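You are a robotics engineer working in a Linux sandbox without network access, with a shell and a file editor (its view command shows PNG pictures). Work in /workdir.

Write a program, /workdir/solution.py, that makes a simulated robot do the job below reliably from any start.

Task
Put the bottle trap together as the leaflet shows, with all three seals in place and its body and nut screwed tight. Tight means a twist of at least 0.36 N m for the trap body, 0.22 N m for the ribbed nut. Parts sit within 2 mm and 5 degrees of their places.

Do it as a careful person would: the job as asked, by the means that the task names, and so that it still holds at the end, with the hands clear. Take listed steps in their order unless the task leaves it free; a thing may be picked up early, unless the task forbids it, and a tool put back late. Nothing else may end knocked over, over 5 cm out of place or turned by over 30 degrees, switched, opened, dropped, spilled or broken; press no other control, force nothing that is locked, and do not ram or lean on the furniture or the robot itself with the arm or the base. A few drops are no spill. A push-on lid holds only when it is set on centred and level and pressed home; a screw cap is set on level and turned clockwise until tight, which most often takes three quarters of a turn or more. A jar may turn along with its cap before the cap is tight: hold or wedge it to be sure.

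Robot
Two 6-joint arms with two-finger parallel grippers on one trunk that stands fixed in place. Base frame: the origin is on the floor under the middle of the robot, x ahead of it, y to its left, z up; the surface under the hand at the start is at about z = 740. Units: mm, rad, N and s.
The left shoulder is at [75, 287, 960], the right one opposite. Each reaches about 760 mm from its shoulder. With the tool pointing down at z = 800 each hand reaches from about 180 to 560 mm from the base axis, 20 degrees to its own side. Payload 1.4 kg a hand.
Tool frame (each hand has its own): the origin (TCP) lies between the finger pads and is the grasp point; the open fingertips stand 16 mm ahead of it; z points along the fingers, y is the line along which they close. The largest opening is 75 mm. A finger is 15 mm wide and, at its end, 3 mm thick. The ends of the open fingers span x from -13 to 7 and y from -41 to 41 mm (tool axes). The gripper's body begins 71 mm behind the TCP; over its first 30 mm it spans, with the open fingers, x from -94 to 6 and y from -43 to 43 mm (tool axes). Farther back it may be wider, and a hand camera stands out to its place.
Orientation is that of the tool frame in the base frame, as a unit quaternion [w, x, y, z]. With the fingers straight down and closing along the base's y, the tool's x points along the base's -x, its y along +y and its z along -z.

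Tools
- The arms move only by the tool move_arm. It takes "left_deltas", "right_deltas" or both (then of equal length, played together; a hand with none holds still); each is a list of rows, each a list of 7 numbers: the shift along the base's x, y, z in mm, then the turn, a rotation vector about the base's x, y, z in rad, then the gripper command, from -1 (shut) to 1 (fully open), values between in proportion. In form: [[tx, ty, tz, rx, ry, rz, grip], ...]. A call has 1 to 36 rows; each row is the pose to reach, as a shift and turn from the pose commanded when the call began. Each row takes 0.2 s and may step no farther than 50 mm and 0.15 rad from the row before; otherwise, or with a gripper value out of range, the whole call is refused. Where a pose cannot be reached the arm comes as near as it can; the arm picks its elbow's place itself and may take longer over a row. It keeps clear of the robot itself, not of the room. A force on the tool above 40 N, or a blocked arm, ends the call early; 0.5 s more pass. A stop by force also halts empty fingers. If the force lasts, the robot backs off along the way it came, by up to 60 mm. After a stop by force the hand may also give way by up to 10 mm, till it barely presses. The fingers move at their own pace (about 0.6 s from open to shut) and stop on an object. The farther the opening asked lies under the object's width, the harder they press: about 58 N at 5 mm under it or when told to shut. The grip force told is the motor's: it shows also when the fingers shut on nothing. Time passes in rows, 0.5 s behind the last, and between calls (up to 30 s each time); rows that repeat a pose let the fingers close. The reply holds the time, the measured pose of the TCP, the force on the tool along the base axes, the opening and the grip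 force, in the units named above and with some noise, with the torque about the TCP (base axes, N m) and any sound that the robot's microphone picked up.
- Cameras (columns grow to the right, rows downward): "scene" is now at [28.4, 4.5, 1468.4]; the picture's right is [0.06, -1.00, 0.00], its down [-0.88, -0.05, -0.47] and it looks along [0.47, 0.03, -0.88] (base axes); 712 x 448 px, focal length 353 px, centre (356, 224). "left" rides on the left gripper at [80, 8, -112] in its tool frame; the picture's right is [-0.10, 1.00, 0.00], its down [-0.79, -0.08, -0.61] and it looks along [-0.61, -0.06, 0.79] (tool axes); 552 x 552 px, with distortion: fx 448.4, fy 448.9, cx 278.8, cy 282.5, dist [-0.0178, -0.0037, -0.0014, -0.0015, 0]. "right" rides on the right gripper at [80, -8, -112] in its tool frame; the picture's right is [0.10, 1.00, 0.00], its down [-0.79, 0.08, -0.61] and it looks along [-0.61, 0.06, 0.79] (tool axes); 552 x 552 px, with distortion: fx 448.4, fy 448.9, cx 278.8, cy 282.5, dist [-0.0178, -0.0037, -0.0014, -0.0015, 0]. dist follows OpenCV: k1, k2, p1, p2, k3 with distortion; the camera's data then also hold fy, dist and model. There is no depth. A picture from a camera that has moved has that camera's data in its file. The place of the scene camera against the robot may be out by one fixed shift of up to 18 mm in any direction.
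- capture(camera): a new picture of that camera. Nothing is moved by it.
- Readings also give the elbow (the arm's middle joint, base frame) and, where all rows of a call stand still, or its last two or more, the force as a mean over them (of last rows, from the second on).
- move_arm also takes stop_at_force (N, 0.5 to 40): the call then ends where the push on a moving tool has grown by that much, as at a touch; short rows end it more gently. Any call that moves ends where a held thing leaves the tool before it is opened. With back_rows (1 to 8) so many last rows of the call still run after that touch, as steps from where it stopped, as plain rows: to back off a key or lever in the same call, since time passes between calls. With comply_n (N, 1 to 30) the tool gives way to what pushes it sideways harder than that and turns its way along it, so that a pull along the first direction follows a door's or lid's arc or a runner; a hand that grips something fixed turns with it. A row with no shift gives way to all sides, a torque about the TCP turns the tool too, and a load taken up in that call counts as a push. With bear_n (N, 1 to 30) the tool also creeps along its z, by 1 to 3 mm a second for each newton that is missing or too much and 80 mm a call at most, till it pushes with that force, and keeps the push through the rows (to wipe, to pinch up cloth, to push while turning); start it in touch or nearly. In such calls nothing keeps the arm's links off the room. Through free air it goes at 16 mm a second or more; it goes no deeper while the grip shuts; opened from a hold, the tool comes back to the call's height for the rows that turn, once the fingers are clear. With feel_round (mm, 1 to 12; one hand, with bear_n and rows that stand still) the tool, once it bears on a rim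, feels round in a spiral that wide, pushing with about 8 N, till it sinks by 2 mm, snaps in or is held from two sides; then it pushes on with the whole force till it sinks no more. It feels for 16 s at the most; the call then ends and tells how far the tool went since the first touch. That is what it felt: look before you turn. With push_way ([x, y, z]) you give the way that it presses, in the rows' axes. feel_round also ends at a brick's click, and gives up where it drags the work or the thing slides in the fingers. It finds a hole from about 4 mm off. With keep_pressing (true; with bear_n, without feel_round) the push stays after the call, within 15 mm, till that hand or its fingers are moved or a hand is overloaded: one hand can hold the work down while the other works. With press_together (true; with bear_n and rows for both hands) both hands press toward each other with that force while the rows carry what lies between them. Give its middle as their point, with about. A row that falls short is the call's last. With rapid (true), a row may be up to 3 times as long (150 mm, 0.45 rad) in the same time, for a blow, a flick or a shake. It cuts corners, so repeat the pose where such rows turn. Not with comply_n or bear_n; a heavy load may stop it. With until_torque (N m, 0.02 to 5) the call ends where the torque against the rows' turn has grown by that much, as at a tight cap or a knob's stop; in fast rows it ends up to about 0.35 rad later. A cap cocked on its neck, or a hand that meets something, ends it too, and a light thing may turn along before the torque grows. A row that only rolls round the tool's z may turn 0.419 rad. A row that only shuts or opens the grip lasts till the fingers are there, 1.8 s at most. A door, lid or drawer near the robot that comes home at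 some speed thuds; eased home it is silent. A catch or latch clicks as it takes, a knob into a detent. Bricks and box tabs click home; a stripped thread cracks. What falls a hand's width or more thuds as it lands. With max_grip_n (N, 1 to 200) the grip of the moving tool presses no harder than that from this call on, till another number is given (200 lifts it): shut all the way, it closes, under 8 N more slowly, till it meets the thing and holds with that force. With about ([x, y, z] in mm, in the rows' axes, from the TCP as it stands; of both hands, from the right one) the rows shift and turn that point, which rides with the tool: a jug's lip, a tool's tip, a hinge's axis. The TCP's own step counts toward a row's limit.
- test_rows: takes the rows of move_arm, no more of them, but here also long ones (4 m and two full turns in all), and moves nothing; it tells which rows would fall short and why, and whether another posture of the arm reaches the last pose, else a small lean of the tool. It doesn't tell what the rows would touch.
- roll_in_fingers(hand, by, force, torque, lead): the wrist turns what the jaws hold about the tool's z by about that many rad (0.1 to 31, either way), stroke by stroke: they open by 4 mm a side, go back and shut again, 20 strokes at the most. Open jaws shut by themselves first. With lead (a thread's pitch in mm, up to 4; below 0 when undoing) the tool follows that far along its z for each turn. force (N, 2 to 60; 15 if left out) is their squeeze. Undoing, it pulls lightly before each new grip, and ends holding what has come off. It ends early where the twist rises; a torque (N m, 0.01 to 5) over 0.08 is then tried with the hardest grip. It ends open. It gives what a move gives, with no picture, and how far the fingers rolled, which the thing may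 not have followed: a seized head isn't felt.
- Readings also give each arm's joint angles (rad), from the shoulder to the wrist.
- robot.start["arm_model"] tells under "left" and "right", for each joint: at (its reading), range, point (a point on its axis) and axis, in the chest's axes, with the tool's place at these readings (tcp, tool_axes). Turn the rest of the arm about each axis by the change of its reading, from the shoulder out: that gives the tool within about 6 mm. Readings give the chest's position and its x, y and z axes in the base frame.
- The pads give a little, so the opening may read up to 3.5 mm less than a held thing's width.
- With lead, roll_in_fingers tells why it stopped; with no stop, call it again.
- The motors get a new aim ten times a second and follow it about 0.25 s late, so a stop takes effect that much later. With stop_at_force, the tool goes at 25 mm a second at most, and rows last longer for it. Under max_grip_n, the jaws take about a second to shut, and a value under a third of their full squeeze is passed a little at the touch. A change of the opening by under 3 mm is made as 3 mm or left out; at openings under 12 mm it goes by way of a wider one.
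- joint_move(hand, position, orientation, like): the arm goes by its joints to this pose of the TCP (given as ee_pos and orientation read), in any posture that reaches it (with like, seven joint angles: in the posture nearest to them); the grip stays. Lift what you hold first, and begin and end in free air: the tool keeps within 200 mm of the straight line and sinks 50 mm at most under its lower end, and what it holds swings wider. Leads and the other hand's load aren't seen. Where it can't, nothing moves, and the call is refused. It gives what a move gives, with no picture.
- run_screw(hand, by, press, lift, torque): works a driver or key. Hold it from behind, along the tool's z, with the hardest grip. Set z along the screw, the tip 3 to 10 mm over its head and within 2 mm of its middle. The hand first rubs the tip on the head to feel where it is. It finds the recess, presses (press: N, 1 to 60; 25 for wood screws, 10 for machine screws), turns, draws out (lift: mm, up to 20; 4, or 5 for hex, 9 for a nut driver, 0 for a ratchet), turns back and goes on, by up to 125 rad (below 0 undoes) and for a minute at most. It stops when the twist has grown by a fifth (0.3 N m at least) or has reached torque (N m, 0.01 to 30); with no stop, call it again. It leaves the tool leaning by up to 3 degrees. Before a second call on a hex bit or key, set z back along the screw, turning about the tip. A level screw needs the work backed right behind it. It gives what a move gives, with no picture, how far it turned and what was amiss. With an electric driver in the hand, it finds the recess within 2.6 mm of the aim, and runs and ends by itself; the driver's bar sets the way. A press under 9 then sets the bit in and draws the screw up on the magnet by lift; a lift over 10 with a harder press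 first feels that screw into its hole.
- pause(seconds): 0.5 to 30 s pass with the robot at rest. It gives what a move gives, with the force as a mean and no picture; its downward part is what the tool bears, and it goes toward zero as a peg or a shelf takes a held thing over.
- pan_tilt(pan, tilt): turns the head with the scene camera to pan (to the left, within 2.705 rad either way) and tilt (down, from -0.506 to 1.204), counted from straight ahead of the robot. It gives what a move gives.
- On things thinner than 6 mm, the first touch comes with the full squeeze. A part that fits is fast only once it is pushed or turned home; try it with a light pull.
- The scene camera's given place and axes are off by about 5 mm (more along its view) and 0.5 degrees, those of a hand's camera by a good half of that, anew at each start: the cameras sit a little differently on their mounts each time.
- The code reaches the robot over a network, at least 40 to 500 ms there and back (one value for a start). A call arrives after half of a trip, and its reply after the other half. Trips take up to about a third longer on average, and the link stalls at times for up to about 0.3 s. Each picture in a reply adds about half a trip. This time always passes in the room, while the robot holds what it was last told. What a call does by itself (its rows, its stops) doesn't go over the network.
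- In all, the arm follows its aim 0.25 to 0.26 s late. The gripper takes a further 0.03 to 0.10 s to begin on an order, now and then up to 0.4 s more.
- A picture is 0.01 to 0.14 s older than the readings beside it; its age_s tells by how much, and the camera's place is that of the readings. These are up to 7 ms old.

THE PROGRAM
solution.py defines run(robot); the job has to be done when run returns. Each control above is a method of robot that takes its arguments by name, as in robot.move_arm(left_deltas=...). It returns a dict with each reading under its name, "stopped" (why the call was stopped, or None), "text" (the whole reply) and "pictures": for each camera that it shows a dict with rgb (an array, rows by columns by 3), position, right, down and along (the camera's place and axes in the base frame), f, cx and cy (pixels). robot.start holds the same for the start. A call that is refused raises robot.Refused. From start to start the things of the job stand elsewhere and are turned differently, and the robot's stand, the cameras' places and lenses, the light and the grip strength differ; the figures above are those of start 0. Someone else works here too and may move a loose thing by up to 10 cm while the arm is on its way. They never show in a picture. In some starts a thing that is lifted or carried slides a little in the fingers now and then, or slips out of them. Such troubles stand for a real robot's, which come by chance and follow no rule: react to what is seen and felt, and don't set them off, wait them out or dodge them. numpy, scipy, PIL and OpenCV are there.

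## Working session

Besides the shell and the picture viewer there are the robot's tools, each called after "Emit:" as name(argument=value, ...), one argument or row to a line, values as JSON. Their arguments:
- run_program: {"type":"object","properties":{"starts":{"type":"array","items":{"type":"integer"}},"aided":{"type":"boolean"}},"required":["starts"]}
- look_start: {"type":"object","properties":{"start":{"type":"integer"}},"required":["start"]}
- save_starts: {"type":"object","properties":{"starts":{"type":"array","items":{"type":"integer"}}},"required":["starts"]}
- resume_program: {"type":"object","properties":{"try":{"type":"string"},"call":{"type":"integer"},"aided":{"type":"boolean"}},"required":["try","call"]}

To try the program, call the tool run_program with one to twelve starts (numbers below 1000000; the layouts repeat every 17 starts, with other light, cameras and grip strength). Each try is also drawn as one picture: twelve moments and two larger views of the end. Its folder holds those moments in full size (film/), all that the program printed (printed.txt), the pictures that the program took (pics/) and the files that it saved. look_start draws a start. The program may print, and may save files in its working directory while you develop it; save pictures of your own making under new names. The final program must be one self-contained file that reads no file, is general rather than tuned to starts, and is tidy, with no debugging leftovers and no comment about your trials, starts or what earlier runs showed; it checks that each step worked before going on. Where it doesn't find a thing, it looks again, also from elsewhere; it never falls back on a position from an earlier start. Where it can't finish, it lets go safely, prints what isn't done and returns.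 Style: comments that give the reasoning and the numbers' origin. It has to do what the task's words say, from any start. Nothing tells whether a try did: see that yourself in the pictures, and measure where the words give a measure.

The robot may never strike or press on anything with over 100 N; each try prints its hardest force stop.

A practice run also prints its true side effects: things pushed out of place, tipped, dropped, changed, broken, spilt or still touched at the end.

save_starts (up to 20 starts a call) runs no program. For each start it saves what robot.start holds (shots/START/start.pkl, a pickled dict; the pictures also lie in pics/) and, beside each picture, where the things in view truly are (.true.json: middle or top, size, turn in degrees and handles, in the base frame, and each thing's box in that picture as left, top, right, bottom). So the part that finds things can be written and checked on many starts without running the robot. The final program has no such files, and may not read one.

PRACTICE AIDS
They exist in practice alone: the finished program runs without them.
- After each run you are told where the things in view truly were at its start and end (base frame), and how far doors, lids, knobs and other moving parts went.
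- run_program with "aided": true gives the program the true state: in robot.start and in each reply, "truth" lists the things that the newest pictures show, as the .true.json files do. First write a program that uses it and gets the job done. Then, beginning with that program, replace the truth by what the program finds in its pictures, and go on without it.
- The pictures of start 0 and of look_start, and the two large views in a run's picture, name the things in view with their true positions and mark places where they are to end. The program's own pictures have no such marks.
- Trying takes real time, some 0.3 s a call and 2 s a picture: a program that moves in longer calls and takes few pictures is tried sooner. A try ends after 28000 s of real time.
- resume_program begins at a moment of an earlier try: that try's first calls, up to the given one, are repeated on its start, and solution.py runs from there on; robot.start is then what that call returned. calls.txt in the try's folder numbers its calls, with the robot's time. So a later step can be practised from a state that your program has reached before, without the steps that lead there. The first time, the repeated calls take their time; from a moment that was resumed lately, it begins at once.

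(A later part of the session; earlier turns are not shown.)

```bash
cd /workdir; cat src/b_shapes.py src/c_vision.py
```

```text
# ---------------------------------------------------------------------------------------------------------------
# Shapes. Each lists its edges as rows of (point, tangent, outward direction); an edge that is only a crease has
# no outward direction.

class Lathe:
    """A solid of revolution about z, from its closed (radius, height) outline, counter-clockwise. The corners
    listed in dull show no edge in a picture."""

    def __init__(self, outline, frame=np.eye(4), dull=()):
        self.frame, self.dull = frame, dull
        self.start = np.array(outline, float)
        self.run = np.roll(self.start, -1, axis=0) - self.start
        self.normal = unit(self.run[:, ::-1] * [1, -1])

    def distance(self, points):
        """From points to the surface."""
        points = moved(inv(self.frame), points)
        away = np.stack([np.hypot(points[..., 0], points[..., 1]), points[..., 2]], axis=-1)[..., None, :] - self.start
        share = np.clip(np.sum(away * self.run, axis=-1) / np.sum(self.run ** 2, axis=-1), 0, 1)
        return np.sqrt(np.sum((away - share[..., None] * self.run) ** 2, axis=-1).min(axis=-1))

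    def skin(self):
        """Points on the outer rims, which stand for the solid when it is carried."""
        rims = self.start[(self.normal[:, 0] > 0.5) | (np.roll(self.normal, 1, axis=0)[:, 0] > 0.5)]
        rims = rims[np.unique(np.round(rims[:, 1] / 12), return_index=True)[1]]
        rims = np.vstack([rims, rims.mean(axis=0), [rims[:, 0].min(), self.start[:, 1].min()]])
        a = np.arange(10) * np.pi / 5
        return moved(self.frame, np.vstack([np.c_[r * np.cos(a), r * np.sin(a), z + 0 * a] for r, z in rims]))

    def edges(self, eye, step):
        eye = moved(inv(self.frame), eye)
        away, bearing = np.hypot(eye[0], eye[1]), np.arctan2(eye[1], eye[0])
        rows = [np.zeros((0, 9))]
        for k, ((r, z), normal, run) in enumerate(zip(self.start, self.normal, self.run)):
            before = self.normal[k - 1]
            if r > 0 and k not in self.dull:
                a = bearing + np.linspace(0, 2 * np.pi, int(2 * np.pi * r / step) + 4, endpoint=False)
                c, s = np.cos(a), np.sin(a)
                seen = [n[0] * (away * np.cos(a - bearing) - r) + n[1] * (eye[2] - z) > 0 for n in (before, normal)]
                rim = seen[0] != seen[1]
                crease = seen[0] & seen[1] & (before @ normal < 0.85)
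                out = unit(before + normal)
                rows.append(np.c_[r * c, r * s, z + 0 * a, -s, c, 0 * a,
                                  np.c_[out[0] * c, out[0] * s, out[1] + 0 * a] * rim[:, None]][rim | crease])
            # The two lines where the cone of this segment turns away from the eye.
            limb = (normal[0] * r + normal[1] * (z - eye[2])) / (normal[0] * away + 1e-9)
            count = int(np.hypot(*run) / step + 0.5)
            if abs(limb) < 1 and normal[0] > 0.1 and count:
                along = [r, z] + (np.arange(count)[:, None] + 0.5) / count * run
                for a in bearing + np.array([1, -1]) * np.arccos(limb):
                    spin = np.array([[np.cos(a), np.sin(a), 0], [0, 0, 1]])
                    rows.append(np.c_[along @ spin, np.tile(np.r_[unit(run) @ spin, normal @ spin], (count, 1))])
        rows = np.vstack(rows).reshape(-1, 3, 3) @ self.frame[:3, :3].T
        rows[:, 0] += self.frame[:3, 3]
        return rows

    def cuts(self, starts, ends):
        """Which of the segments from starts to ends pass through the surface."""
        P = moved(inv(self.frame), starts)
        D = moved(inv(self.frame), ends) - P
        (r0, z0), (dr, dz) = self.start.T, self.run.T
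        # On a cone dz * radius = u + v t, which squared is a quadratic in t.
        u, v = dz * r0 + dr * (P[:, 2:] - z0), dr * D[:, 2:]
        flat = [np.sum(a[:, :2] * b[:, :2], axis=1, keepdims=True) for a, b in ((D, D), (P, D), (P, P))]
        a, b, c = dz ** 2 * flat[0] - v * v, dz ** 2 * flat[1] - u * v, dz ** 2 * flat[2] - u * u
        root = np.sqrt(np.maximum(b * b - a * c, 0))
        hit = np.zeros(len(P), bool)
        for sign in (1, -1):
            t = (-b + sign * root) / np.where(np.abs(a) > 1e-9, a, 1e-9)
            r = np.sqrt(np.maximum((flat[0] * t + 2 * flat[1]) * t + flat[2], 0)) - r0
            z = P[:, 2:] + t * D[:, 2:] - z0
            share = (r * dr + z * dz) / (dr * dr + dz * dz)
            on_cone = np.abs(r * self.normal[:, 0] + z * self.normal[:, 1]) < 0.01
            hit |= (on_cone & (t > 0) & (t < 1) & (share >= 0) & (share <= 1)).any(axis=1)
        return hit


def line_edges(corners, outward, step):
    """Edge rows along a polyline."""
    rows = []
    for a, b in zip(corners[:-1], corners[1:]):
        a, b = np.array(a, float), np.array(b, float)
        count = max(1, int(np.linalg.norm(b - a) / step))
        rows += [[a + (b - a) * (k + 0.5) / count, unit(b - a), outward] for k in range(count)]
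    return np.array(rows, float)


class Part:
    """A rigid thing made of lathes. Its origin lies on its axis at half height; z points up when it is fitted."""

    def __init__(self, paint, *lathes):
        self.paint, self.lathes = paint, lathes
        self.radius, self.half = lathes[0].start.max(axis=0)
        self.reach = max(np.linalg.norm(lathe.start, axis=1).max() for lathe in lathes)
        self.skin = np.vstack([lathe.skin() for lathe in lathes])

    def distance(self, points):
        return np.min([lathe.distance(points) for lathe in self.lathes], axis=0)

    def cuts(self, starts, ends):
        return np.any([lathe.cuts(starts, ends) for lathe in self.lathes], axis=0)

    def edges(self, eye, step):
        """The edges that the eye sees, and the paint to look for at each."""
        rows = np.vstack([lathe.edges(eye, step) for lathe in self.lathes])
        sight = unit(eye - rows[:, 0])
        clear = rows[:, 0] + 0.3 * rows[:, 2] + 0.5 * sight
        seen = ~self.cuts(clear, eye[None])
        if self.paint != "plain":  # colour changes only where something else lies behind the edge
            seen &= rows[:, 2].any(axis=1) & ~self.cuts(clear, clear - 150 * sight)
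        return rows[seen], np.full(seen.sum(), self.paint)


class Board:
    """The parts board with its rails and pegs; origin in the middle of its top, x along its length."""
    HALF = np.array([280.2, 135.2])
    CORNER = 15.0
    # Rails: middle x, middle y, half length; each is 4.6 mm wide and 9 mm high.
    RAILS = [(-130.0, -50.0, 34.0), (-100.0, -50.0, 34.0), (95.5, -50.0, 23.5), (114.5, -50.0, 23.5),
             (185.0, -50.0, 24.0), (205.0, -50.0, 24.0)]
    PEGS = [(-110.2, 64.2), (204.7, 49.7)]
    PEG = [(0, 0), (11.6, 0), (11.6, 13.7), (0, 13.7)]

    def __init__(self):
        self.pegs = [Lathe(self.PEG, pose([x, y, 0])) for x, y in self.PEGS]

    def fittings_distance(self, points):
        rails = [box_distance(points, (x - 2.3, y - half, 0), (x + 2.3, y + half, 9)) for x, y, half in self.RAILS]
        return np.min(rails + [peg.distance(points) for peg in self.pegs], axis=0)

    def distance(self, points):
        return np.minimum(box_distance(points, np.r_[-self.HALF, -20], np.r_[self.HALF, 0]),
                          self.fittings_distance(points))

    def edges(self, eye, step):
        sides = []
        for out, along in ((X, Y), (-X, Y), (Y, X), (-Y, X)):
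            middle = out * np.r_[self.HALF, 0]
            end = along * (np.r_[self.HALF, 0] - self.CORNER)
            # The edges are rounded: the wood ends near the foot of a side that faces the eye, else near its top.
            middle = middle - (7.6 if (eye - middle) @ out > 0 else 1.5) * Z
            sides.append(line_edges([middle - end, middle + end], out, 4.0))
        fittings = [peg.edges(eye, 2.5) for peg in self.pegs]
        fittings = [rows[rows[:, 2].any(axis=1) & (rows[:, 0, 2] > 5)] for rows in fittings]
        for x, y, half in self.RAILS:
            for side in (1, -1):
                flank = x + 2.3 * side
                fittings.append(line_edges([(flank, y - half, 8.8), (flank, y + half, 8.8)], side * X, 4.0))
                fittings.append(line_edges([(x - 1, y + half * side, 8.8), (x + 1, y + half * side, 8.8)], side * Y, 1.0))
        sides, fittings = np.vstack(sides), np.vstack(fittings)
        return np.vstack([sides, fittings]), np.array(["wood"] * len(sides) + ["light"] * len(fittings))


class Leaflet:
    """The A3 sheet, leaning back on its stand; origin on the table under the middle of its foot."""
    WIDTH, LENGTH = 420.0, 297.0
    UP = np.array([0, np.sin(28 * DEG), np.cos(28 * DEG)])

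    def distance(self, points):
        sheet = np.stack([points[..., 0], points @ np.cross(self.UP, X), points @ self.UP], axis=-1)
        return box_distance(sheet, (-self.WIDTH / 2, 0, -50), (self.WIDTH / 2, 100, self.LENGTH))

    def edges(self, eye, step):
        a, b = (side * self.WIDTH / 2 * X + 2 * Z for side in (-1, 1))
        up = self.LENGTH * self.UP
        rows = np.vstack([line_edges(ends, out, 8.0) for ends, out in
                          (([a, b], -self.UP), ([a + up, b + up], self.UP), ([a, a + up], -X), ([b, b + up], X))])
        return rows, np.full(len(rows), "light")


class Fingers:
    """The outline of both fingers as the hand's own camera sees it, in tool axes."""
    # (x, distance outward from the pad, z), triangulated from pictures at several openings.
    PAD_SIDE = [(6, 0.1, 14.2), (-5.5, 0.1, 13.9), (-15.7, 0.2, 2.2), (-26.5, 0.8, -9.5), (-36.2, 1.4, -21.7)]
    BACK_SIDE = [(6.5, 2.7, 14.2), (6.7, 4.1, 7.2), (6.8, 5.4, -0.8), (7.1, 7.4, -11.8), (7.3, 12, -24.8),
                 (7.6, 17.2, -38.8)]

    def __init__(self, opening):
        self.opening = opening

    def place(self, points, side):
        return (np.array(points, float) + Y * self.opening / 2) * [1, side, 1]

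    def edges(self, eye, step):
        rows = []
        for side in (1, -1):
            rows.append(line_edges(self.place(self.PAD_SIDE, side), -side * Y, 1.5))
            rows.append(line_edges(self.place(self.BACK_SIDE, side), side * Y, 1.5))
            rows.append(line_edges(self.place([(6.5, 0.8, 14.7), (6.5, 2.0, 14.7)], side), Z, 0.3))
        rows = np.vstack(rows)
        return rows, np.full(len(rows), "black")

    def corners(self):
        """Sets of points whose hulls cover each finger, in two pieces, and the carriage behind them."""
        tip = self.PAD_SIDE[:4] + self.BACK_SIDE[:4] + [(7, 0, -12), (-27, 6, -11), (-6, 2.7, 14.5)]
        root = [(x, y, z) for z, back, thick in ((-10, -28, 7.4), (-36, -48, 17), (-50, -93, 28), (-66, -93, 28))
                for x in (back, 7.5) for y in (1, thick)]
        carriage = [(x, y, z) for x in (-94, -2) for y in (-60, 60) for z in (-61, -95)]
        return [self.place(piece, side) for piece in (tip, root) for side in (1, -1)] + [np.array(carriage, float)]


def ring_outline(radius, half_width, half_height):
    a = np.linspace(0, 2 * np.pi, 16, endpoint=False)
    return np.c_[radius + half_width * np.cos(a), half_height * np.sin(a)]


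# Outlines measured in close-up pictures of the parts.
PARTS = {
    "cup": Part("plain", Lathe([(0, -27), (25.9, -27), (27.7, -23.5), (28.4, 10.9), (30, 10.9), (30, 15.4),
                                (26.65, 15.4), (26.65, 26.5), (23.65, 26.5), (23.65, -24), (0, -24)])),
    "seal": Part("black", Lathe(ring_outline(28.35, 1.7, 1.7))),
    "body": Part("plain",
                 Lathe([(27.4, -41), (30, -41), (30, -32), (28.6, -28), (27.45, 21.2), (22.2, 29), (22.2, 41),
                        (19.5, 41), (19.5, 24.7), (16.15, 24.7), (16.15, 22.2), (24.8, 20), (24.8, -34), (27.4, -34)],
                       dull=[9]),
                 Lathe([(17.1, 22), (17.1, 39.2), (20.15, 39.2), (20.15, 55.6), (14.5, 55.6), (14.5, 22)],
                       pose([0, 0, -3], turn(Y * np.pi / 2)), dull=[0, 5])),
    "tube": Part("plain", Lathe([(13.15, -48.45), (15.85, -48.45), (15.85, 37.4), (18.7, 37.4), (18.7, 48.45),
                                 (16.9, 48.45), (16.9, 39.8), (13.15, 39.8)])),
    "cone": Part("red", Lathe([(16.5, -3.8), (18.5, -3.8), (22, 0.8), (22, 3.7), (16.5, 3.7)])),
    "nut": Part("plain", Lathe([(23.8, -9.1), (26.3, -9.1), (26.2, 9.3), (16.9, 9.3), (16.9, 7.2), (23.8, 7.2)])),
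    "pipe": Part("plain", Lathe([(13.3, -41.35), (15.9, -41.35), (15.9, 31.3), (24, 31.3), (24, 41.35), (21.7, 41.35),
                                 (21.7, 35.35), (13.3, 35.35)])),
    "washer": Part("blue", Lathe(ring_outline(17.1, 3.3, 2.25))),
}
BOARD, LEAFLET = Board(), Leaflet()
# ---------------------------------------------------------------------------------------------------------------
# Fitting a shape's edges to a picture.

class Picture:
    """A picture without lens distortion, with the layers in which each paint stands out."""
    BINS = 8  # edge directions per half turn

    def __init__(self, data):
        self.f, self.centre = data["f"], np.array([data["cx"], data["cy"]]) - 0.5
        rgb = data["rgb"].astype(np.float32)
        if "dist" in data:
            given = np.array([[self.f, 0, self.centre[0]], [0, data["fy"], self.centre[1]], [0, 0, 1]])
            ideal = np.array([[self.f, 0, self.centre[0]], [0, self.f, self.centre[1]], [0, 0, 1]])
            maps = cv2.initUndistortRectifyMap(given, np.array(data["dist"]), None, ideal, rgb.shape[1::-1],
                                               cv2.CV_32FC1)
            rgb = cv2.remap(rgb, *maps, cv2.INTER_CUBIC, borderMode=cv2.BORDER_REPLICATE)
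        self.rgb = np.maximum(cv2.GaussianBlur(rgb, (0, 0), 0.7), 0)
        self.size = np.array(rgb.shape[1::-1])
        self.free = np.zeros(rgb.shape[:2], np.uint8)
        self.free[6:-6, 6:-6] = 1
        self.slopes, self.maps, self.small = {}, {}, None

    def coarse(self):
        """A copy at half size, in which edges are found from farther off."""
        if self.small is None:
            self.small = copy.copy(self)
            self.small.f, self.small.centre, self.small.size = self.f / 2, self.centre / 2 - 0.25, self.size // 2
            self.small.rgb = cv2.resize(self.rgb, tuple(self.small.size), interpolation=cv2.INTER_AREA)
            self.small.free, self.small.slopes, self.small.maps = self.free[::2, ::2], {}, {}
        return self.small

    def project(self, points):
        return self.f * points[..., :2] / np.maximum(points[..., 2:], 1.0) + self.centre

    def cover(self, points, margin):
        """Leave out what the hull of these points (camera axes) hides, and a margin in pixels round it."""
        points = points[points[:, 2] > 5]
        if len(points) > 2:
            hull = cv2.convexHull(np.clip(self.project(points), -9000, 9000).round().astype(np.int32))
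            cv2.fillConvexPoly(self.free, hull, 0)
            cv2.polylines(self.free, [hull], True, 0, 2 * margin)

    def shows(self, pixels):
        u, v = np.moveaxis(np.clip(pixels.round(), 0, self.size - 1).astype(int), -1, 0)
        return self.free[v, u] > 0

    def slope(self, paint):
        """The gradient that points into a thing of this paint, relative to the brightness there, and the size
        at which it counts half: three times the picture's grain, and no less than a step of about 4 %."""
        if paint not in self.slopes:
            r, g, b = np.moveaxis(self.rgb, -1, 0)
            grey = (r + 2 * g + b) / 4
            level = cv2.GaussianBlur(grey, (0, 0), 2.0) + 25
            layers = {"plain": [grey, r - b], "black": [-r], "light": [g], "red": [r - 1.5 * g], "blue": [b - r],
                      "wood": [np.log((r + 8) / (b + 8)) * 100]}[paint]
            slopes = [np.dstack([cv2.Sobel(layer, cv2.CV_32F, 1 - k, k) / 8 for k in (0, 1)]) for layer in layers]
            slope = slopes[0]
            if len(slopes) > 1:  # add a change of colour to one of brightness, whichever way they point
                slope = slope + slopes[1] * np.sign(np.sum(slope * slopes[1], axis=2, keepdims=True)) * 0.7
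            slope = slope / (100 if paint == "wood" else level[..., None])
            least = {"plain": 0.012, "black": 0.04, "light": 0.025, "red": 0.04, "blue": 0.04, "wood": 0.05}[paint]
            self.slopes[paint] = slope, max(least, 3 * float(np.median(np.abs(slope[::5, ::5]))))
        return self.slopes[paint]

    def edge_map(self, paint):
        """Per direction, how clearly (in %) an edge runs within about 2 pixels, less what is usual round there."""
        if paint not in self.maps:
            slope, half = self.slope(paint)
            size = np.hypot(slope[..., 0], slope[..., 1])
            clear = size ** 2 / (size ** 2 + (1.5 * half) ** 2)
            layers = []
            for a in np.arange(self.BINS if paint == "plain" else 2 * self.BINS) * np.pi / self.BINS:
                facing = (slope @ np.float32([np.cos(a), np.sin(a)])) / (size + 1e-6)
                facing = np.abs(facing) if paint == "plain" else facing
                layer = clear * np.clip((facing - 0.88) / 0.09, 0, 1)
                layer = cv2.GaussianBlur(cv2.dilate(cv2.blur(layer, (2, 2)), np.ones((3, 3))), (0, 0), 1.2)
                layers.append(np.int8(100 * (layer - 0.6 * cv2.blur(layer, (21, 21))) * self.free))
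            self.maps[paint] = np.array(layers)
        return self.maps[paint]

    def support(self, pixels, inward, paints):
        """The edge map's value for each edge point; pixels may have further axes in front."""
        u, v = (np.clip(pixels[..., k] + 0.5, 0, self.size[k] - 1).astype(np.int32) for k in (0, 1))
        bins = np.round(np.arctan2(inward[:, 1], inward[:, 0]) * self.BINS / np.pi).astype(int)
        result = np.zeros(u.shape, np.float32)
        for paint in set(paints):
            mine, layers = paints == paint, self.edge_map(paint)
            result[..., mine] = layers[bins[mine] % len(layers), v[..., mine], u[..., mine]]
        return result / 100

    def peaks(self, pixels, inward, paints, reach):
        """Offsets along each normal at which an edge of the same direction crosses it, and how clear they are."""
        offsets = np.arange(-reach - 1, reach + 2, 1.0)
        along = inward[:, ::-1] * [1, -1]
        clear = np.zeros((len(pixels), len(offsets)))
        for paint in set(paints):
            mine = paints == paint
            slope, half = self.slope(paint)
            across = sideways = 0
            for shift in (-1.5, 0, 1.5):
                at = ((pixels + shift * along)[mine, None] + offsets[:, None] * inward[mine, None]).astype(np.float32)
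                found = cv2.remap(slope, at[..., 0], at[..., 1], cv2.INTER_LINEAR)
                normal = np.sum(found * inward[mine, None], axis=2)
                across = across + (np.abs(normal) if paint == "plain" else normal) / 3
                sideways = sideways + np.abs(np.sum(found * along[mine, None], axis=2)) / 3
            clear[mine] = np.where(across > 1.5 * sideways, across, 0) / half
        before, here, after = clear[:, :-2], clear[:, 1:-1], clear[:, 2:]
        fine = 0.5 * (before - after) / np.minimum(before - 2 * here + after, -1e-6)
        weight = np.where((here > before) & (here >= after), here ** 2 / (here ** 2 + 1), 0)
        best = np.argsort(-weight, axis=1)[:, :4]
        return (np.take_along_axis(offsets[1:-1] + np.clip(fine, -0.5, 0.5), best, axis=1),
                np.take_along_axis(weight, best, axis=1))


@functools.lru_cache(maxsize=600)
def edges_from(shape, direction, distance, focal_length):
    """Edges hardly change with the eye's place, so they are worked out once for each rounded one."""
    return shape.edges(unit(np.array(direction, float)) * distance, max(1.0, 4 * distance / focal_length))


class Outline:
    """A shape's visible edges in a picture at pose T (camera axes), and how they move when T is nudged."""

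    def __init__(self, picture, shape, T, blockers=(), rough=False):
        eye = inv(T)[:3, 3]
        distance = 400.0 if rough else 1.08 ** round(np.log(np.linalg.norm(eye)) / np.log(1.08))
        rows, paints = edges_from(shape, tuple(np.round(unit(eye) * (5 if rough else 30))), distance, round(picture.f))
        self.whole = len(rows)
        points = moved(T, rows[:, 0])
        keep = points[:, 2] > 30
        if not rough:
            keep &= picture.shows(picture.project(points))
        for other, place in blockers:
            nearest = np.linalg.norm(np.cross(unit(points), place[:3, 3]), axis=1)
            test = keep & (nearest < other.reach)
            if test.any():
                keep[test] = ~other.cuts(moved(inv(place), points[test] - 0.7 * unit(points[test])), inv(place)[None, :3, 3])
        self.rows, self.paints, points = rows[keep], paints[keep], points[keep]
        self.pixels = picture.project(points)
        lens = np.zeros((len(points), 2, 3))
        lens[:, 0, 0] = lens[:, 1, 1] = 1
        lens[:, :, 2] = -points[:, :2] / points[:, 2:]
        lens = (lens * picture.f / points[:, 2:, None]) @ T[:3, :3]
        self.flow = np.concatenate([lens, np.cross(self.rows[:, :1], lens)], axis=2)
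        tangent, outward = (np.einsum("nij,nj->ni", lens, self.rows[:, k]) for k in (1, 2))
        self.inward = unit(tangent[:, ::-1] * [1, -1])
        self.inward[np.sum(self.inward * outward, axis=1) > 0] *= -1
        self.rate = np.einsum("ni,nij->nj", self.inward, self.flow)
        self.lengthwise = np.abs(self.rows[:, 1, 2]) > 0.5


def balanced(values, lengthwise):
    """The mean over a part's edge points, marked down if only its sides or only its rims fit, as straight lines do."""
    mean = values.mean(axis=-1)
    if min(lengthwise.mean(), 1 - lengthwise.mean()) < 0.1:
        return mean
    return 0.5 * mean + 0.5 * np.minimum(values[..., lengthwise].mean(axis=-1), values[..., ~lengthwise].mean(axis=-1))


class Fit:
    """A shape's pose in camera axes, fitted to the picture from a start, under a Gaussian prior."""
    PIXEL_NOISE = 0.8  # of one edge point; twice what is seen, because neighbours err alike

    def __init__(self, picture, shape, start, prior, spread, blockers=(), rounds=(6, 4, 3)):
        self.pose, self.quality, self.likeness, self.count, self.share = start, 0.0, 0.0, 0, 0.0
        self.info, self.pull, self.surprise = np.zeros((6, 6)), np.zeros(6), 0.0
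        prior_info = np.linalg.inv(spread)
        for reach in rounds:
            outline = Outline(picture, shape, self.pose, blockers)
            self.count, self.share = len(outline.pixels), len(outline.pixels) / max(outline.whole, 1)
            if self.count < 12:
                self.quality = self.likeness = 0.0
                return
            offsets, clear = picture.peaks(outline.pixels, outline.inward, outline.paints, reach)
            home, d = gap(self.pose, prior), np.zeros(6)
            # Soft assignment of edges, with a tolerance that shrinks; 0.15 stands for "no edge here".
            for tolerance in np.geomspace(reach / 2, 0.8, 8):
                belief = clear * np.exp(-0.5 * ((offsets - (outline.rate @ d)[:, None]) / tolerance) ** 2)
                total = belief.sum(axis=1)
                target, weight = np.sum(belief * offsets, axis=1) / (total + 1e-9), total / (total + 0.15)
                weighted = outline.rate.T * weight / max(self.PIXEL_NOISE, tolerance) ** 2
                self.info = weighted @ outline.rate
                d = np.linalg.solve(self.info + prior_info, weighted @ target + prior_info @ home)
            self.pull = weighted @ (target - outline.rate @ d)
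            self.pose = self.pose @ nudge(d)
            self.quality = float(belief.max(axis=1).mean())
        # Bare wood inside the outline speaks against it: there red is over twice blue, on the plastic it is not.
        inside = np.clip(outline.pixels + 3 * outline.inward, 0, picture.size - 1).astype(int)
        red, _, blue = picture.rgb[inside[:, 1], inside[:, 0]].T
        wood = np.mean((red > 2 * blue + 8) & (outline.paints == "plain"))
        self.likeness = float(balanced(belief.max(axis=1), outline.lengthwise) * min(1, 1.25 - wood))
        home = gap(self.pose, prior)
        self.surprise = float(home @ prior_info @ home)


def match(picture, shape, prior, spread, blockers=()):
    """The best Fit within a prior. Where that leaves the edges several pixels of play, poses drawn from it are
    first tried against the edge maps, and the best ones bred, so that the fit starts at the right edges."""
    outline = Outline(picture, shape, prior, blockers)
    starts = [prior]
    if len(outline.pixels) >= 12:
        few = slice(None, None, len(outline.pixels) // 150 + 1)
        flow, root = outline.flow[few], np.linalg.cholesky(spread)
        play = np.sqrt(np.mean(np.sum((flow @ root) ** 2, axis=(1, 2))))
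        if play > 1.5:
            random = np.random.default_rng(0)
            draws = 1.3 * random.standard_normal((int(np.clip(12 * play ** 2, 400, 8000)), 6))
            for scatter in (6, 3, 1.5, 0):
                pixels = outline.pixels[few] + np.moveaxis(flow @ root @ draws.T, 2, 0)
                score = picture.support(pixels, outline.inward[few], outline.paints[few]).mean(axis=1)
                draws = draws[np.argsort(0.004 * np.sum(draws ** 2, axis=1) - score)[:40]]
                if scatter:
                    children = np.repeat(draws, 20, axis=0)
                    draws = np.vstack([draws, children + min(0.7, scatter / play) * random.standard_normal(children.shape)])
            chosen = [np.zeros(6)]
            for draw in draws:
                apart = [np.sqrt(np.mean((outline.rate @ root @ (draw - other)) ** 2)) for other in chosen]
                if min(apart) > 2 and len(chosen) < 4:
                    chosen.append(draw)
            starts = [prior @ nudge(root @ draw) for draw in chosen]
    fits = [Fit(picture, shape, start, prior, spread, blockers) for start in starts]
    most = max(fit.count for fit in fits) + 1
    return max(fits, key=lambda fit: fit.quality * np.sqrt(fit.count / most) - 0.003 * fit.surprise)
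```

```bash
cd /workdir; cat src/d_arm.py src/e_world.py
```

```text
# ---------------------------------------------------------------------------------------------------------------
# The arms' kinematics.

DOWN = np.diag([-1.0, 1.0, -1.0])  # fingers straight down, closing along the base's y
JOINTS = [0, 1, 3, 4, 5, 6]        # the readings list seven joints; the third does not exist


class Kinematics:
    """A turret, three parallel pitch joints, and two wrist joints whose axes meet in a hub."""
    SQUARE = np.array([0, 0, 1, 1, 1, 0]) * np.pi / 2  # here all axes lie along the base's and the tool is DOWN

    def __init__(self, model, chest):
        self.range = np.array(model["range"])[JOINTS]
        self.at, self.points = np.array(model["at"])[JOINTS], np.array(model["point"])[JOINTS] + chest
        self.axes, self.tool = unit(np.array(model["axis"])[JOINTS]), pose(np.add(model["tcp"], chest))
        tool, points, axes = self.forward(self.SQUARE)
        # Keep the model in its square posture, without the rounding errors that would spoil the inverse.
        self.at, self.points, self.axes, self.tool = self.SQUARE, points, axes.round(), pose(tool[:3, 3], DOWN)
        self.points[:, 1] = self.tool[1, 3] = points[:, 1].mean()
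        self.points[5, 2] = points[4, 2]
        self.signs = self.axes.sum(axis=1)

    def forward(self, q):
        """Tool poses, joint points and joint axes for joint angles (..., 6)."""
        change = (np.asarray(q) - self.at)[..., None, None]
        cross = np.cross(np.eye(3), self.axes[:, None])
        turns = np.eye(3) + np.sin(change) * cross + (1 - np.cos(change)) * (cross @ cross)
        links = np.zeros(turns.shape[:-2] + (4, 4))
        links[..., :3, :3], links[..., 3, 3] = turns, 1
        links[..., :3, 3] = self.points - (turns @ self.points[..., None])[..., 0]
        for k in range(1, 6):
            links[..., k, :, :] = links[..., k - 1, :, :] @ links[..., k, :, :]
        points = (links[..., :3, :3] @ self.points[..., None])[..., 0] + links[..., :3, 3]
        return links[..., 5, :, :] @ self.tool, points, (links[..., :3, :3] @ self.axes[..., None])[..., 0]

    def inverse(self, T):
        """Joint angles (elbow up) for tool poses (..., 4, 4); out of reach, the elbow is beyond its range."""
        turret, shoulder, elbow, wrist, _, hub = self.points
        R = T[..., :3, :3] @ DOWN
        out = T[..., :3, 3] + R @ (hub - self.tool[:3, 3]) - turret
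        yaw = np.arctan2(out[..., 1], out[..., 0])
        c, s = np.cos(yaw)[..., None], np.sin(yaw)[..., None]
        ahead, aside = c * R[..., 0, :] + s * R[..., 1, :], c * R[..., 1, :] - s * R[..., 0, :]
        pitch = np.arctan2(ahead[..., 2], R[..., 2, 2])
        lean, roll = -np.arcsin(np.clip(aside[..., 2], -1, 1)), np.arctan2(aside[..., 0], aside[..., 1])
        # In the arm's plane a vector is the complex number z + ix, and a pitch turns it by that angle.
        upper, fore, neck, start = (v[2] + 1j * v[0] for v in (elbow - shoulder, wrist - elbow, wrist - hub,
                                                               shoulder - turret))
        span = out[..., 2] + 1j * np.hypot(out[..., 0], out[..., 1]) + neck * np.exp(1j * pitch) - start
        bend = np.arccos(np.clip((abs(span) ** 2 - abs(upper) ** 2 - abs(fore) ** 2) / (2 * abs(upper * fore)), -1, 1))
        second = bend - np.angle(fore / upper)
        first = np.angle(span / (upper + fore * np.exp(1j * second)))
        q = self.SQUARE + self.signs * np.stack([yaw, first, second, pitch - first - second, lean, roll], axis=-1)
        q[..., 2] = np.where(bend > 0, q[..., 2], -1)
        return q

    def leeway(self, q, caution=1.0):
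        """How far the joints are from their ends, a stretched elbow and an aligned wrist; negative beyond them."""
        low, high = self.range.T + caution * np.array([[0, 0, 0.45, 0, 0.35, 0], [0, 0, 0, 0, -0.35, 0]])
        return np.minimum(q - low, high - q).min(axis=-1)

    def jacobian(self, q):
        """The tool's shift and turn (base axes) per turn of each joint."""
        tool, points, axes = self.forward(q)
        return np.concatenate([np.cross(axes, tool[..., None, :3, 3] - points), axes], axis=-1).swapaxes(-1, -2)

    def weight(self, q):
        """Roughly the torque (N m) of the arm's weight on each joint: 15 N at the elbow, 10 at wrist and hand."""
        tool, points, axes = self.forward(q)
        masses = [(points[..., 2, :], [0, 15, 0, 0, 0, 0]), (points[..., 3, :], [0, 10, 10, 0, 0, 0]),
                  (points[..., 5, :] + 60 * tool[..., :3, 2], [0, 10, 10, 10, 10, 0])]
        return sum(np.sum(np.cross(at[..., None, :] - points, -Z) * axes, axis=-1) * load for at, load in masses) / 1000


def gripper_balls(opening):
    """Balls (x, y, z, radius) in tool axes that fill the fingers, the gripper's body and the camera."""
    rows = [(14.5, 1.5, (-5.5, 0, 5.5)), (7, 2.2, (-11, -3, 5)), (-3, 3, (-20, -8, 4)), (-13, 4, (-27, -12, 3)),
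            (-25, 6, (-34, -16, 1)), (-38, 9, (-42, -22, -2)), (-54, 14, (-35, -7)), (-58, 10, (-84, -60))]
    fingers = [(x, side * (opening / 2 + r), z, r) for side in (1, -1) for z, r, xs in rows for x in xs]
    body = [(x, y, -82, 22) for x in (-72, -44, -16) for y in (-28, 0, 28)] + [(-44, 0, z, 33) for z in (-110, -140)]
    camera = [(x, 0, -125, 14) for x in (5, 30, 55)] + [(86, 0, -120, 27)]
    return np.array(fingers + body + camera, float)


# ---------------------------------------------------------------------------------------------------------------
# Where everything truly is. The arms' readings are off by degrees, so one Kalman filter learns the errors of the
# joints and of the cameras' mounts together with the places of the things, from every picture that is taken.

class Filter:
    SIZE = 160

    def __init__(self):
        self.cov, self.used, self.members = np.zeros((self.SIZE, self.SIZE)), 0, []

    def enrol(self, member, spread):
        slot = slice(self.used, self.used + len(spread))
        self.used, self.cov[slot, slot] = slot.stop, spread
        self.members.append(member)
        return slot

    def relative(self, frame, reference):
        """The frame's pose in the reference's axes, and its nudge per error of the state."""
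        T = inv(reference.pose()) @ frame.pose()
        return T, frame.rate() - adjoint(inv(T)) @ reference.rate()

    def expect(self, frame, reference):
        T, rate = self.relative(frame, reference)
        return T, rate @ self.cov @ rate.T

    def observe(self, frame, reference, seen, info, pull=0, floor=0):
        """Take in that the frame is at pose seen in the reference's axes, with this information matrix."""
        T, rate = self.relative(frame, reference)
        shared = self.cov @ rate.T
        gain = shared @ np.linalg.inv(np.eye(6) + info @ (rate @ shared + floor))
        change = gain @ (info @ gap(T, seen) + pull)
        self.cov -= gain @ info @ shared.T
        self.cov = (self.cov + self.cov.T) / 2
        for member in self.members:
            member.correct(change[member.slot])


class Ground:
    """The base frame."""

    def pose(self):
        return np.eye(4)

    def rate(self):
        return np.zeros((6, Filter.SIZE))


GROUND = Ground()


class Frame:
    """A pose in a parent's axes, whose error is part of the filter's state."""

    def __init__(self, world, parent, local, spread):
        self.world, self.parent, self.local = world, parent, local
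        self.slot = world.enrol(self, spread)

    def pose(self):
        return self.parent.pose() @ self.local

    def rate(self):
        rate = adjoint(inv(self.local)) @ self.parent.rate()
        rate[:, self.slot] += np.eye(6)
        return rate

    def correct(self, change):
        self.local = self.local @ nudge(change)

    def doubt(self, spread):
        self.world.cov[self.slot, self.slot] += spread

    def reset(self, parent, local, spread):
        """Forget what was known."""
        self.parent, self.local = parent, local
        self.world.cov[self.slot] = self.world.cov[:, self.slot] = 0
        self.doubt(spread)

    def hang(self, parent, spread):
        """From now on it moves with another parent; it may have shifted by spread in the change."""
        change = np.eye(Filter.SIZE)
        self.local, change[self.slot] = self.world.relative(self, parent)
        self.parent, self.world.cov = parent, change @ self.world.cov @ change.T
        self.doubt(spread)


class Thing(Frame):
    def __init__(self, world, name, shape):
        super().__init__(world, GROUND, np.eye(4), np.zeros((6, 6)))
        self.name, self.shape = name, shape
        self.found = self.standing = False   # standing: it has been set upright on the board and left there
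        self.misses, self.lost_at = 0, None  # pictures in a row that should have shown it; where it was last

    def root(self):
        """The thing that this one is built on."""
        return self.parent.root() if isinstance(self.parent, Thing) else self

    @property
    def known(self):
        return self.root().found


class Hand:
    """An arm as the frame of its tool: true joint angle = reading + offset + drift + play + sag."""
    # Sizes in degrees, from fits to pictures of the board: fixed offsets, errors that change slowly with the
    # posture, backlash, and sag per N m.
    OFFSET, DRIFT, PLAY = (1.0, 1.0, 1.0, 2.0, 2.5, 3.5), (0.1, 0.1, 0.1, 0.2, 0.2, 0.2), (0.05, 0.04, 0.05, 0.1, 0.1, 0.1)
    SAG = (0, 0.1, 0.15, 0.7, 0.7, 0)
    STIFFNESS = np.array([80.0, 80, 80, 10, 10, 10])  # of the motors' control, N m per rad, measured by pressing
    FRICTION = np.array([0.03, 0.28, 0.15, 0.1, 0.08, 0.1]) * DEG  # how far a joint trails its aim, from step tests

    def __init__(self, world, name, start):
        self.world, self.name, self.side = world, name, 1 if name == "left" else -1
        self.kin = Kinematics(start["arm_model"][name], np.array(start["chest position"]))
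        self.shoulder = pose(self.kin.points[1])
        self.base = Frame(world, GROUND, self.shoulder, spread_of(6, 1.0))
        self.errors = np.zeros(24)
        self.sigmas = np.r_[self.OFFSET, self.DRIFT, self.PLAY, self.SAG] * DEG
        self.slot = world.enrol(self, np.diag(self.sigmas ** 2))
        self.q = self.angles(start)
        self.aim, self.grip = self.q, 1.0  # as last commanded
        self.load, self.width = None, 0.0  # the part in its fingers, and their opening when they took it
        self.way = np.zeros(6)             # which way each joint last turned
        self.read(start)
        # The camera's given place is off by about 2.5 mm and 0.3 degrees, as the task says.
        self.eye = Frame(world, self, inv(self.kin.forward(self.q)[0]) @ camera_pose(start["pictures"][name]),
                         spread_of(2.7, 0.25))

    def angles(self, reply):
        """The joint angles behind the tool's pose, which is read more finely than they are."""
        w, x, y, z = reply[self.name + "_orientation"]
        return self.kin.inverse(pose(reply[self.name + "_ee_pos"], Rotation.from_quat([x, y, z, w]).as_matrix()))

    def read(self, reply):
        q = self.angles(reply)
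        # A move lets part of the drift and the play be forgotten, over some 0.5 rad and 1 degree.
        way = np.maximum(np.abs(q - self.q) - 0.1 * DEG, 0)
        keep = np.ones(Filter.SIZE)
        keep[self.slot][6:18] = np.exp(-np.r_[np.full(6, np.linalg.norm(way) / 0.5), way / DEG])
        self.world.cov *= np.outer(keep, keep)
        self.world.cov[self.slot, self.slot] += np.diag(self.sigmas ** 2 * (1 - keep[self.slot] ** 2))
        self.errors *= keep[self.slot]
        self.q, self.opening = q, reply[self.name + "_grip_width"]
        self.force = np.array(reply.get(self.name + "_mean force", reply[self.name + "_ft_force"]))
        self.moment = np.array(reply[self.name + "_moment"])
        self.tool = None

    def holds(self):
        return self.opening > self.width / 2

    def correct(self, change):
        self.errors, self.tool = self.errors + change, None

    def bias(self, q):
        return self.errors[:18].reshape(3, 6).sum(axis=0) + self.errors[18:] * self.kin.weight(q)

    def pose(self):
        if self.tool is None:
            self.tool = self.poses(self.q)
        return self.tool

    def poses(self, q):
        """The tool's true poses at these readings."""
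        return self.base.pose() @ inv(self.shoulder) @ self.kin.forward(q + self.bias(q))[0]

    def solve(self, T):
        """The readings at which the tool truly has these poses."""
        q = self.kin.inverse(self.shoulder @ inv(self.base.pose()) @ T)
        return q - self.bias(q)

    def rate(self):
        q = self.q + self.bias(self.q)
        rate = adjoint(inv(self.pose()) @ self.base.pose()) @ self.base.rate()
        joints = np.kron(np.eye(2), self.kin.forward(q)[0][:3, :3].T) @ self.kin.jacobian(q)
        rate[:, self.slot] += np.hstack([joints] * 3 + [joints * self.kin.weight(q)])
        return rate

    def balls(self, q, opening, cargo=np.zeros((0, 3))):
        """Centres (..., n, 3) and radii of balls that fill the gripper, the links and what the hand carries."""
        tool, points, _ = self.kin.forward(q + self.bias(q))
        own = np.vstack([np.c_[cargo, np.zeros(len(cargo))], gripper_balls(opening)])
        elbow, wrist, motor, hub = (points[..., k, None, :] for k in (2, 3, 4, 5))
        share = np.linspace(0, 1, 6)[:, None]
        centres = [own[:, :3] @ tool[..., :3, :3].swapaxes(-1, -2) + tool[..., None, :3, 3], hub, motor,
                   wrist + share * (elbow - wrist)]
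        radii = np.r_[own[:, 3], 38, 42, 48, 45, 45, 48, 55, 60]
        return moved(self.base.pose() @ inv(self.shoulder), np.concatenate(centres, axis=-2)), radii

    def hulls(self):
        """Sets of points whose hulls cover the arm as it stands."""
        centres, radii = self.balls(self.q, self.opening)
        centres, radii = np.vstack([centres, self.shoulder[:3, 3]]), np.r_[radii, 50]
        cube = unit(np.array(np.meshgrid(*[(-1, 0, 1)] * 3), float).reshape(3, -1).T)
        chains = [(-15, -14, -9), (-13, -11), (-10,), (-9, -8, -7), (-7, -2), (-2, -1)]
        return ([moved(self.pose(), points) for points in Fingers(self.opening).corners()],
                [np.vstack([centres[k] + radii[k] * cube for k in chain]) for chain in chains])


def camera_pose(data):
    return pose(data["position"], Rotation.from_matrix(np.c_[data["right"], data["down"], data["along"]]).as_matrix())
```

```bash
cd /workdir; cat src/f_rig.py
```

```text
# ---------------------------------------------------------------------------------------------------------------
# Moving and looking.

def paced(q, poses, shift, angle):
    """Rows along a fine path of joint angles, with steps up to shift (mm) and angle (rad), easing in and out."""
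    steps = np.array([gap(a, b) for a, b in zip(poses[:-1], poses[1:])])
    way = np.r_[0, np.cumsum(np.maximum(np.linalg.norm(steps[:, :3], axis=1) / shift,
                                        np.linalg.norm(steps[:, 3:], axis=1) / angle) + 1e-6)]
    count, speeds = 1, np.zeros(1)
    while speeds.sum() < way[-1]:
        k = np.arange(count)  # no step under 2 mm: the arm does not answer to very small ones
        speeds, count = np.clip(np.minimum((k + 1) / 2.5, (count - k - 0.5) / 3), min(1, 2.2 / shift), 1), count + 1
    marks = np.cumsum(speeds) / speeds.sum() * way[-1]
    return np.stack([np.interp(marks, way, column) for column in q.T], axis=1)


def admissible(hand, rows):
    """Rows of joint aims kept within the joints' ranges, with steps split that are over the 50 mm or 0.15 rad allowed."""
    rows = np.vstack([hand.aim, np.clip(rows, *(hand.kin.range + [0.01, -0.01]).T)])
    poses = hand.kin.forward(rows)[0]
    counts = [int(max(np.linalg.norm(d[:3]) / 47, np.linalg.norm(d[3:]) / 0.143)) + 1 for d in map(gap, poses, poses[1:])]
    return np.vstack([np.linspace(a, b, count + 1)[1:] for a, b, count in zip(rows, rows[1:], counts)])


class Rig:
    """The robot with what it knows of itself and of the room."""
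    # Boxes round the plate that carries the arms, their two turrets, and the head's mast, as the cameras show them.
    STAND = [((-300, -440, 795), (170, 440, 865)), ((25, 237, 860), (125, 337, 1000)),
             ((25, -337, 860), (125, -237, 1000)), ((-20, -50, 0), (90, 50, 1500))]
    WALL = 505.0, 380.0  # how far to the right of the board's middle, and of the robot's, it is free

    def __init__(self, robot):
        self.robot, self.world = robot, Filter()
        self.hands = [Hand(self.world, name, robot.start) for name in ("left", "right")]
        self.eyes = {hand.name: hand.eye for hand in self.hands}
        self.eyes["scene"] = Frame(self.world, GROUND, np.eye(4), np.zeros((6, 6)))
        self.board, self.leaflet = Thing(self.world, "board", BOARD), Thing(self.world, "leaflet", LEAFLET)
        self.parts = {name: Thing(self.world, name, shape) for name, shape in PARTS.items()}

    def other(self, hand):
        return self.hands[hand is self.hands[0]]

    def family(self, part):
        """The part and all that is built together with it."""
        return [other for other in self.parts.values() if other.root() is part.root()]

    def skin(self, parts, frame):
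        return np.vstack([np.zeros((0, 3))] + [moved(inv(frame.pose()) @ part.pose(), part.shape.skin) for part in parts])

    def cargo(self, hand):
        """Points on what the hand carries, in tool axes."""
        return self.skin([part for part in self.parts.values() if part.root().parent is hand], hand)

    # -- Room

    def distance(self, points, but=()):
        """From points to the furniture, the robot's stand and the things that lie about."""
        near = [points[..., 2] - TABLE, *(box_distance(points, *box) for box in self.STAND)]
        if self.board.known:
            near.append(np.maximum(self.WALL[0] - moved(inv(self.board.pose()), points)[..., 0],
                                   self.WALL[1] + points[..., 1]))
        # A part that is missing may be standing anywhere.
        near += [points[..., 2] - BOARD_TOP - np.ptp(self.skin(self.family(part), part)[:, 2])
                 for part in self.parts.values() if not part.known and part not in but]
        near = np.min(near, axis=0)
        for thing in [self.board, self.leaflet, *self.parts.values()]:
            if thing.known and thing not in but and thing.root().parent is GROUND:
                local = moved(inv(thing.pose()), points)
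                # Only points that can come nearer than 40 mm matter.
                close = (local[..., 2] < 55 if thing is self.board else local[..., 1] > -90 if thing is self.leaflet
                         else np.sum(local ** 2, axis=-1) < (thing.shape.reach + 90) ** 2)
                near[close] = np.minimum(near[close], thing.shape.distance(local[close]))
        return near

    def clearance(self, hand, q, opening=None, cargo=np.zeros((0, 3)), but=()):
        centres, radii = hand.balls(q, hand.opening if opening is None else opening, cargo)
        return (self.distance(centres, but) - radii).min(axis=-1)

    def gaps_to_other(self, hand, centres, radii, stance=None):
        """From balls of one arm to the other arm, as it stands or at these joint angles."""
        other = self.other(hand)
        theirs, large = other.balls(other.q if stance is None else stance, other.opening, self.cargo(other))
        squares = np.sum(centres ** 2, axis=-1)[..., None] + np.sum(theirs ** 2, axis=-1) - 2 * centres @ theirs.T
        return (np.sqrt(np.maximum(squares, 0)) - large).min(axis=-1) - radii

    def apart(self, hand, q, stance=None):
        return self.gaps_to_other(hand, *hand.balls(q, hand.opening, self.cargo(hand)), stance).min(axis=-1)

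    # -- Moving

    def take_reply(self, reply):
        for hand in self.hands:
            hand.read(reply)
        self.reply = reply

    def drive(self, aims, **options):
        """Send rows of joint aims ({hand: rows}) as tool poses. Returns why it stopped early, if it did."""
        aims = {hand: admissible(hand, rows) for hand, rows in aims.items()}
        count = max(len(rows) for rows in aims.values())
        aims = {hand: np.vstack([rows] + [rows[-1]] * (count - len(rows))) for hand, rows in aims.items()}
        for part in np.array_split(np.arange(count), -(-count // 36)):
            deltas = {}
            for hand, rows in aims.items():
                start, spin, deltas[hand.name + "_deltas"] = hand.kin.forward(hand.aim)[0], np.zeros(3), []
                for T in hand.kin.forward(rows[part])[0]:
                    short = Rotation.from_matrix(T[:3, :3] @ start[:3, :3].T).as_rotvec()
                    spin = min(short, short - 2 * np.pi * unit(short), key=lambda v: np.linalg.norm(v - spin))
                    deltas[hand.name + "_deltas"].append(np.r_[T[:3, 3] - start[:3, 3], spin, hand.grip].tolist())
            self.take_reply(self.robot.move_arm(**deltas, **options))
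            stopped = self.reply["stopped"]
            for hand in self.hands:  # after a stop, both arms are commanded to where they are
                hand.aim = hand.q if stopped else aims[hand][part[-1]] if hand in aims else hand.aim
            if any(hand.load and not hand.holds() for hand in self.hands) or "left the tool" in (stopped or ""):
                raise Stuck("a part slipped out of the fingers")
            if stopped:
                return stopped

    def follow(self, paths, shift=42.0, angle=0.135, free=True):
        """Move along fine paths of joint angles ({hand: path}). Each joint's aim leads it by what friction holds
        it back. Where a move through free air ends off its goal, as under a load, that is booked to the last aim, from
        which the next move is reckoned: little of a small miss, which is mostly chance, and most of a large one."""
        aims = {}
        for hand, path in paths.items():
            rows, aims[hand] = paced(path, hand.kin.forward(path)[0], shift, angle), []
            for step, row in zip(np.diff(np.vstack([hand.q, rows]), axis=0), rows):
                hand.way = np.clip(hand.way + step / (0.15 * DEG), -1, 1)
                aims[hand].append(row + hand.way * hand.FRICTION)
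        stopped = self.drive(aims)
        if stopped:
            raise Stuck(stopped)
        for hand, path in paths.items():
            miss = np.linalg.norm((hand.poses(path[-1]) - hand.pose())[:3, 3])
            if free and miss < 25:  # more than that is an obstacle
                hand.aim = hand.aim + np.clip(miss / 6, 0.3, 0.8) * (0.6 if shift > 20 else 1) * (hand.q - path[-1])

    def line(self, hand, *goals):
        """Joint angles along straight lines through these true tool poses."""
        ends = [hand.pose(), *goals]
        path = hand.solve(np.array([between(a, b, share) for a, b in zip(ends[:-1], ends[1:])
                                    for share in np.linspace(0, 1, 12)]))
        if hand.kin.leeway(path, 0.3).min() < -0.06:
            raise Stuck("a straight move leaves the reach of the arm")
        return path

    def glide(self, hand, *goals, speed=60.0, free=True):
        self.follow({hand: self.line(hand, *goals)}, speed * 0.2, min(0.13, speed * 0.002), free)

    def route(self, hand, goal):
        """A smooth path to these joint angles that keeps clear of everything, or None. It is a Bezier curve in
        joint space; its inner points are the ends raised, and then scattered more and more."""
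        cargo, random = self.cargo(hand), np.random.default_rng(0)
        t = np.linspace(0, 1, 41)[:, None]
        weights = np.hstack([(1 - t) ** 3, 3 * t * (1 - t) ** 2, 3 * t * t * (1 - t), t ** 3])
        ends = np.array([hand.q, goal])
        ups = np.array([np.linalg.lstsq(hand.kin.jacobian(q) * np.r_[1, 1, 1, 50, 50, 50][:, None], np.r_[Z, 0, 0, 0],
                                        rcond=None)[0] for q in ends])
        for scatter in (0, 0.15, 0.3, 0.5, 0.7):
            heights = np.array([(a, b) for a in (0, 60, 130, 220) for b in (0, 60, 130, 220)])
            inner = ends + np.diff(ends, axis=0) * [[1], [-1]] * (heights[..., None] == 0) / 3 + heights[..., None] * ups
            inner = np.repeat(inner, 3 if scatter else 1, axis=0)
            inner = inner + scatter * random.standard_normal(inner.shape)
            paths = weights @ np.concatenate([np.tile(hand.q, (len(inner), 1, 1)), inner,
                                              np.tile(goal, (len(inner), 1, 1))], axis=1)
            paths = paths[hand.kin.leeway(paths).min(axis=1) >= min(0.02, hand.kin.leeway(ends).min() - 0.005)]
            for path in paths[np.argsort(np.linalg.norm(np.diff(paths, axis=1), axis=2).sum(axis=1))]:
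                # 25 mm to spare on the way, for the arm cuts corners; near its ends no less than it has there.
                centres, radii = hand.balls(path, max(hand.opening, 37.5 * (hand.grip + 1)), cargo)
                have = np.minimum(self.distance(centres) - radii, self.gaps_to_other(hand, centres, radii) - 15)
                need = np.min([np.minimum(have[k], 12) - 1 + 0.12 * np.linalg.norm(centres - centres[k], axis=-1)
                               for k in (0, -1)], axis=0)
                if (have >= np.minimum(need, 25)).all():
                    return path

    def travel(self, hand, goals, then=(), first=True):
        """Go to the first of these joint angles to which there is a way, and tell whether there was one. If this arm
        comes first, the other gives way where it would hinder that or the poses to follow."""
        for goal in goals:
            needs = np.array([goal, *(hand.solve(T) for T in then)])
            path = self.route(hand, goal) if not first or self.apart(hand, needs).min() > 40 else None
            if path is None and first and self.park(self.other(hand)):
                path = self.route(hand, goal)
            if path is not None:
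                self.follow({hand: path})
                return True
        return self.park(hand) and self.travel(hand, goals, then, first)  # from its own side more ways are open

    def park(self, *hands):
        """Move arms out to their own sides, where they hide nothing from the head. Tells whether any moved."""
        goals = {hand: hand.solve(pose([250, 30 + hand.side * 330, 990], DOWN)) for hand in hands}
        paths = {hand: self.route(hand, goal) for hand, goal in goals.items() if np.abs(goal - hand.q).max() > 0.1}
        paths = {hand: path for hand, path in paths.items() if path is not None}
        if paths:
            self.follow(paths)
        return bool(paths)

    def relax(self, hand):
        """Aim the joints where they are, so that the arm does not spring when it is let go."""
        hand.way = np.zeros(6)
        self.drive({hand: np.array([hand.q] * 2)})

    def fingers(self, hand, opening, **options):
        hand.grip = float(np.clip(opening / 37.5 - 1, -1, 1))
        return self.drive({hand: hand.aim[None]}, **options)

    # -- Looking

    def picture(self, camera):
        """A new picture, with the arms masked out."""
        data = self.robot.capture(camera=camera)["pictures"][camera]
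        if camera == "scene":  # the task gives its place as off by up to 18 + 5 mm and half a degree
            self.eyes[camera].reset(GROUND, camera_pose(data), spread_of(10, 0.5))
        picture = Picture(data)
        picture.camera, picture.eye = camera, self.eyes[camera]
        self.mask(picture)
        return picture

    def mask(self, picture):
        view = inv(picture.eye.pose())
        for hand in self.hands:
            gripper, links = hand.hulls()
            for points in gripper + ([] if hand.name == picture.camera else links):
                picture.cover(moved(view, points), 4)

    def blockers(self, view, but):
        return [(part.shape, view @ part.pose()) for part in self.parts.values() if part.known and part is not but]

    def jolt(self, part, shift, degrees):
        """The part may have moved by about this much, with all that is built together with it."""
        root = part.root()
        if root.standing:
            root.doubt(spread_of((shift, shift, 0), (0, 0, 2 * degrees)))
        else:
            lever = adjoint(inv(root.pose()) @ part.pose())
            root.doubt(lever @ spread_of(shift, degrees) @ lever.T)

    def fit(self, picture, thing):
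        """The thing's best fit near its expected place, and the error that even a perfect one has."""
        prior, spread = self.world.expect(thing, picture.eye)
        # The outlines are good to 0.2 mm; on a part that is half a degree, and half a percent of its distance.
        floor = spread_of(0.2, 0.1 if thing is self.board else 0.5)
        if thing is not self.board:
            floor[:3, :3] += np.outer(*[0.005 * inv(prior)[:3, 3]] * 2)
        return match(picture, thing.shape, prior, spread + floor, self.blockers(inv(picture.eye.pose()), thing)), floor

    def measure(self, picture, thing, least=0.35, seek=False):
        """Fit a thing to the picture and take that in. Returns its quality, or None if it is not in view. With seek,
        a poor fit is tried again as if the thing had been pushed."""
        if not thing.known:
            return None
        fit, floor = self.fit(picture, thing)
        if fit.count < 20 or fit.share < 0.15:
            return None
        if seek and fit.quality < 0.5:
            before = self.world.cov.copy()
            self.jolt(thing, 5, 8)
            wide = self.fit(picture, thing)[0]
            if wide.share > 0.3 and wide.quality > max(0.42, fit.quality + 0.12):
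                self.log("wide", thing.name, fit.quality, wide.quality, gap(fit.pose, wide.pose) / SS)
                fit = wide
            else:
                self.world.cov = before
        if fit.quality > 0.4:  # a thing in full view never fits worse than that
            thing.misses = 0
        elif fit.quality < 0.3 and fit.share > 0.6:
            thing.misses += 1
        if fit.quality < least or fit.surprise > 25:
            return 0.0
        self.world.observe(thing, picture.eye, fit.pose, fit.info, fit.pull, floor)
        return fit.quality

    def look(self, camera, *things):
        """Take a picture and measure the board, these things, and the others that are in view."""
        picture = self.picture(camera)
        self.measure(picture, self.board)
        seen = {thing: self.measure(picture, thing, seek=True) for thing in things}
        return {part: seen[part] if part in seen else self.measure(picture, part, 0.5) for part in self.parts.values()}

    def calibrate_mounts(self):
        """The fingers in the first pictures tell where each camera sits on its hand."""
        for hand in self.hands:
            prior, spread = self.world.expect(hand, hand.eye)
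            fit = match(Picture(self.robot.start["pictures"][hand.name]), Fingers(hand.opening), prior, spread)
            if fit.quality > 0.5:
                self.world.observe(hand, hand.eye, fit.pose, fit.info, fit.pull, spread_of(0.3, 0.2))
```

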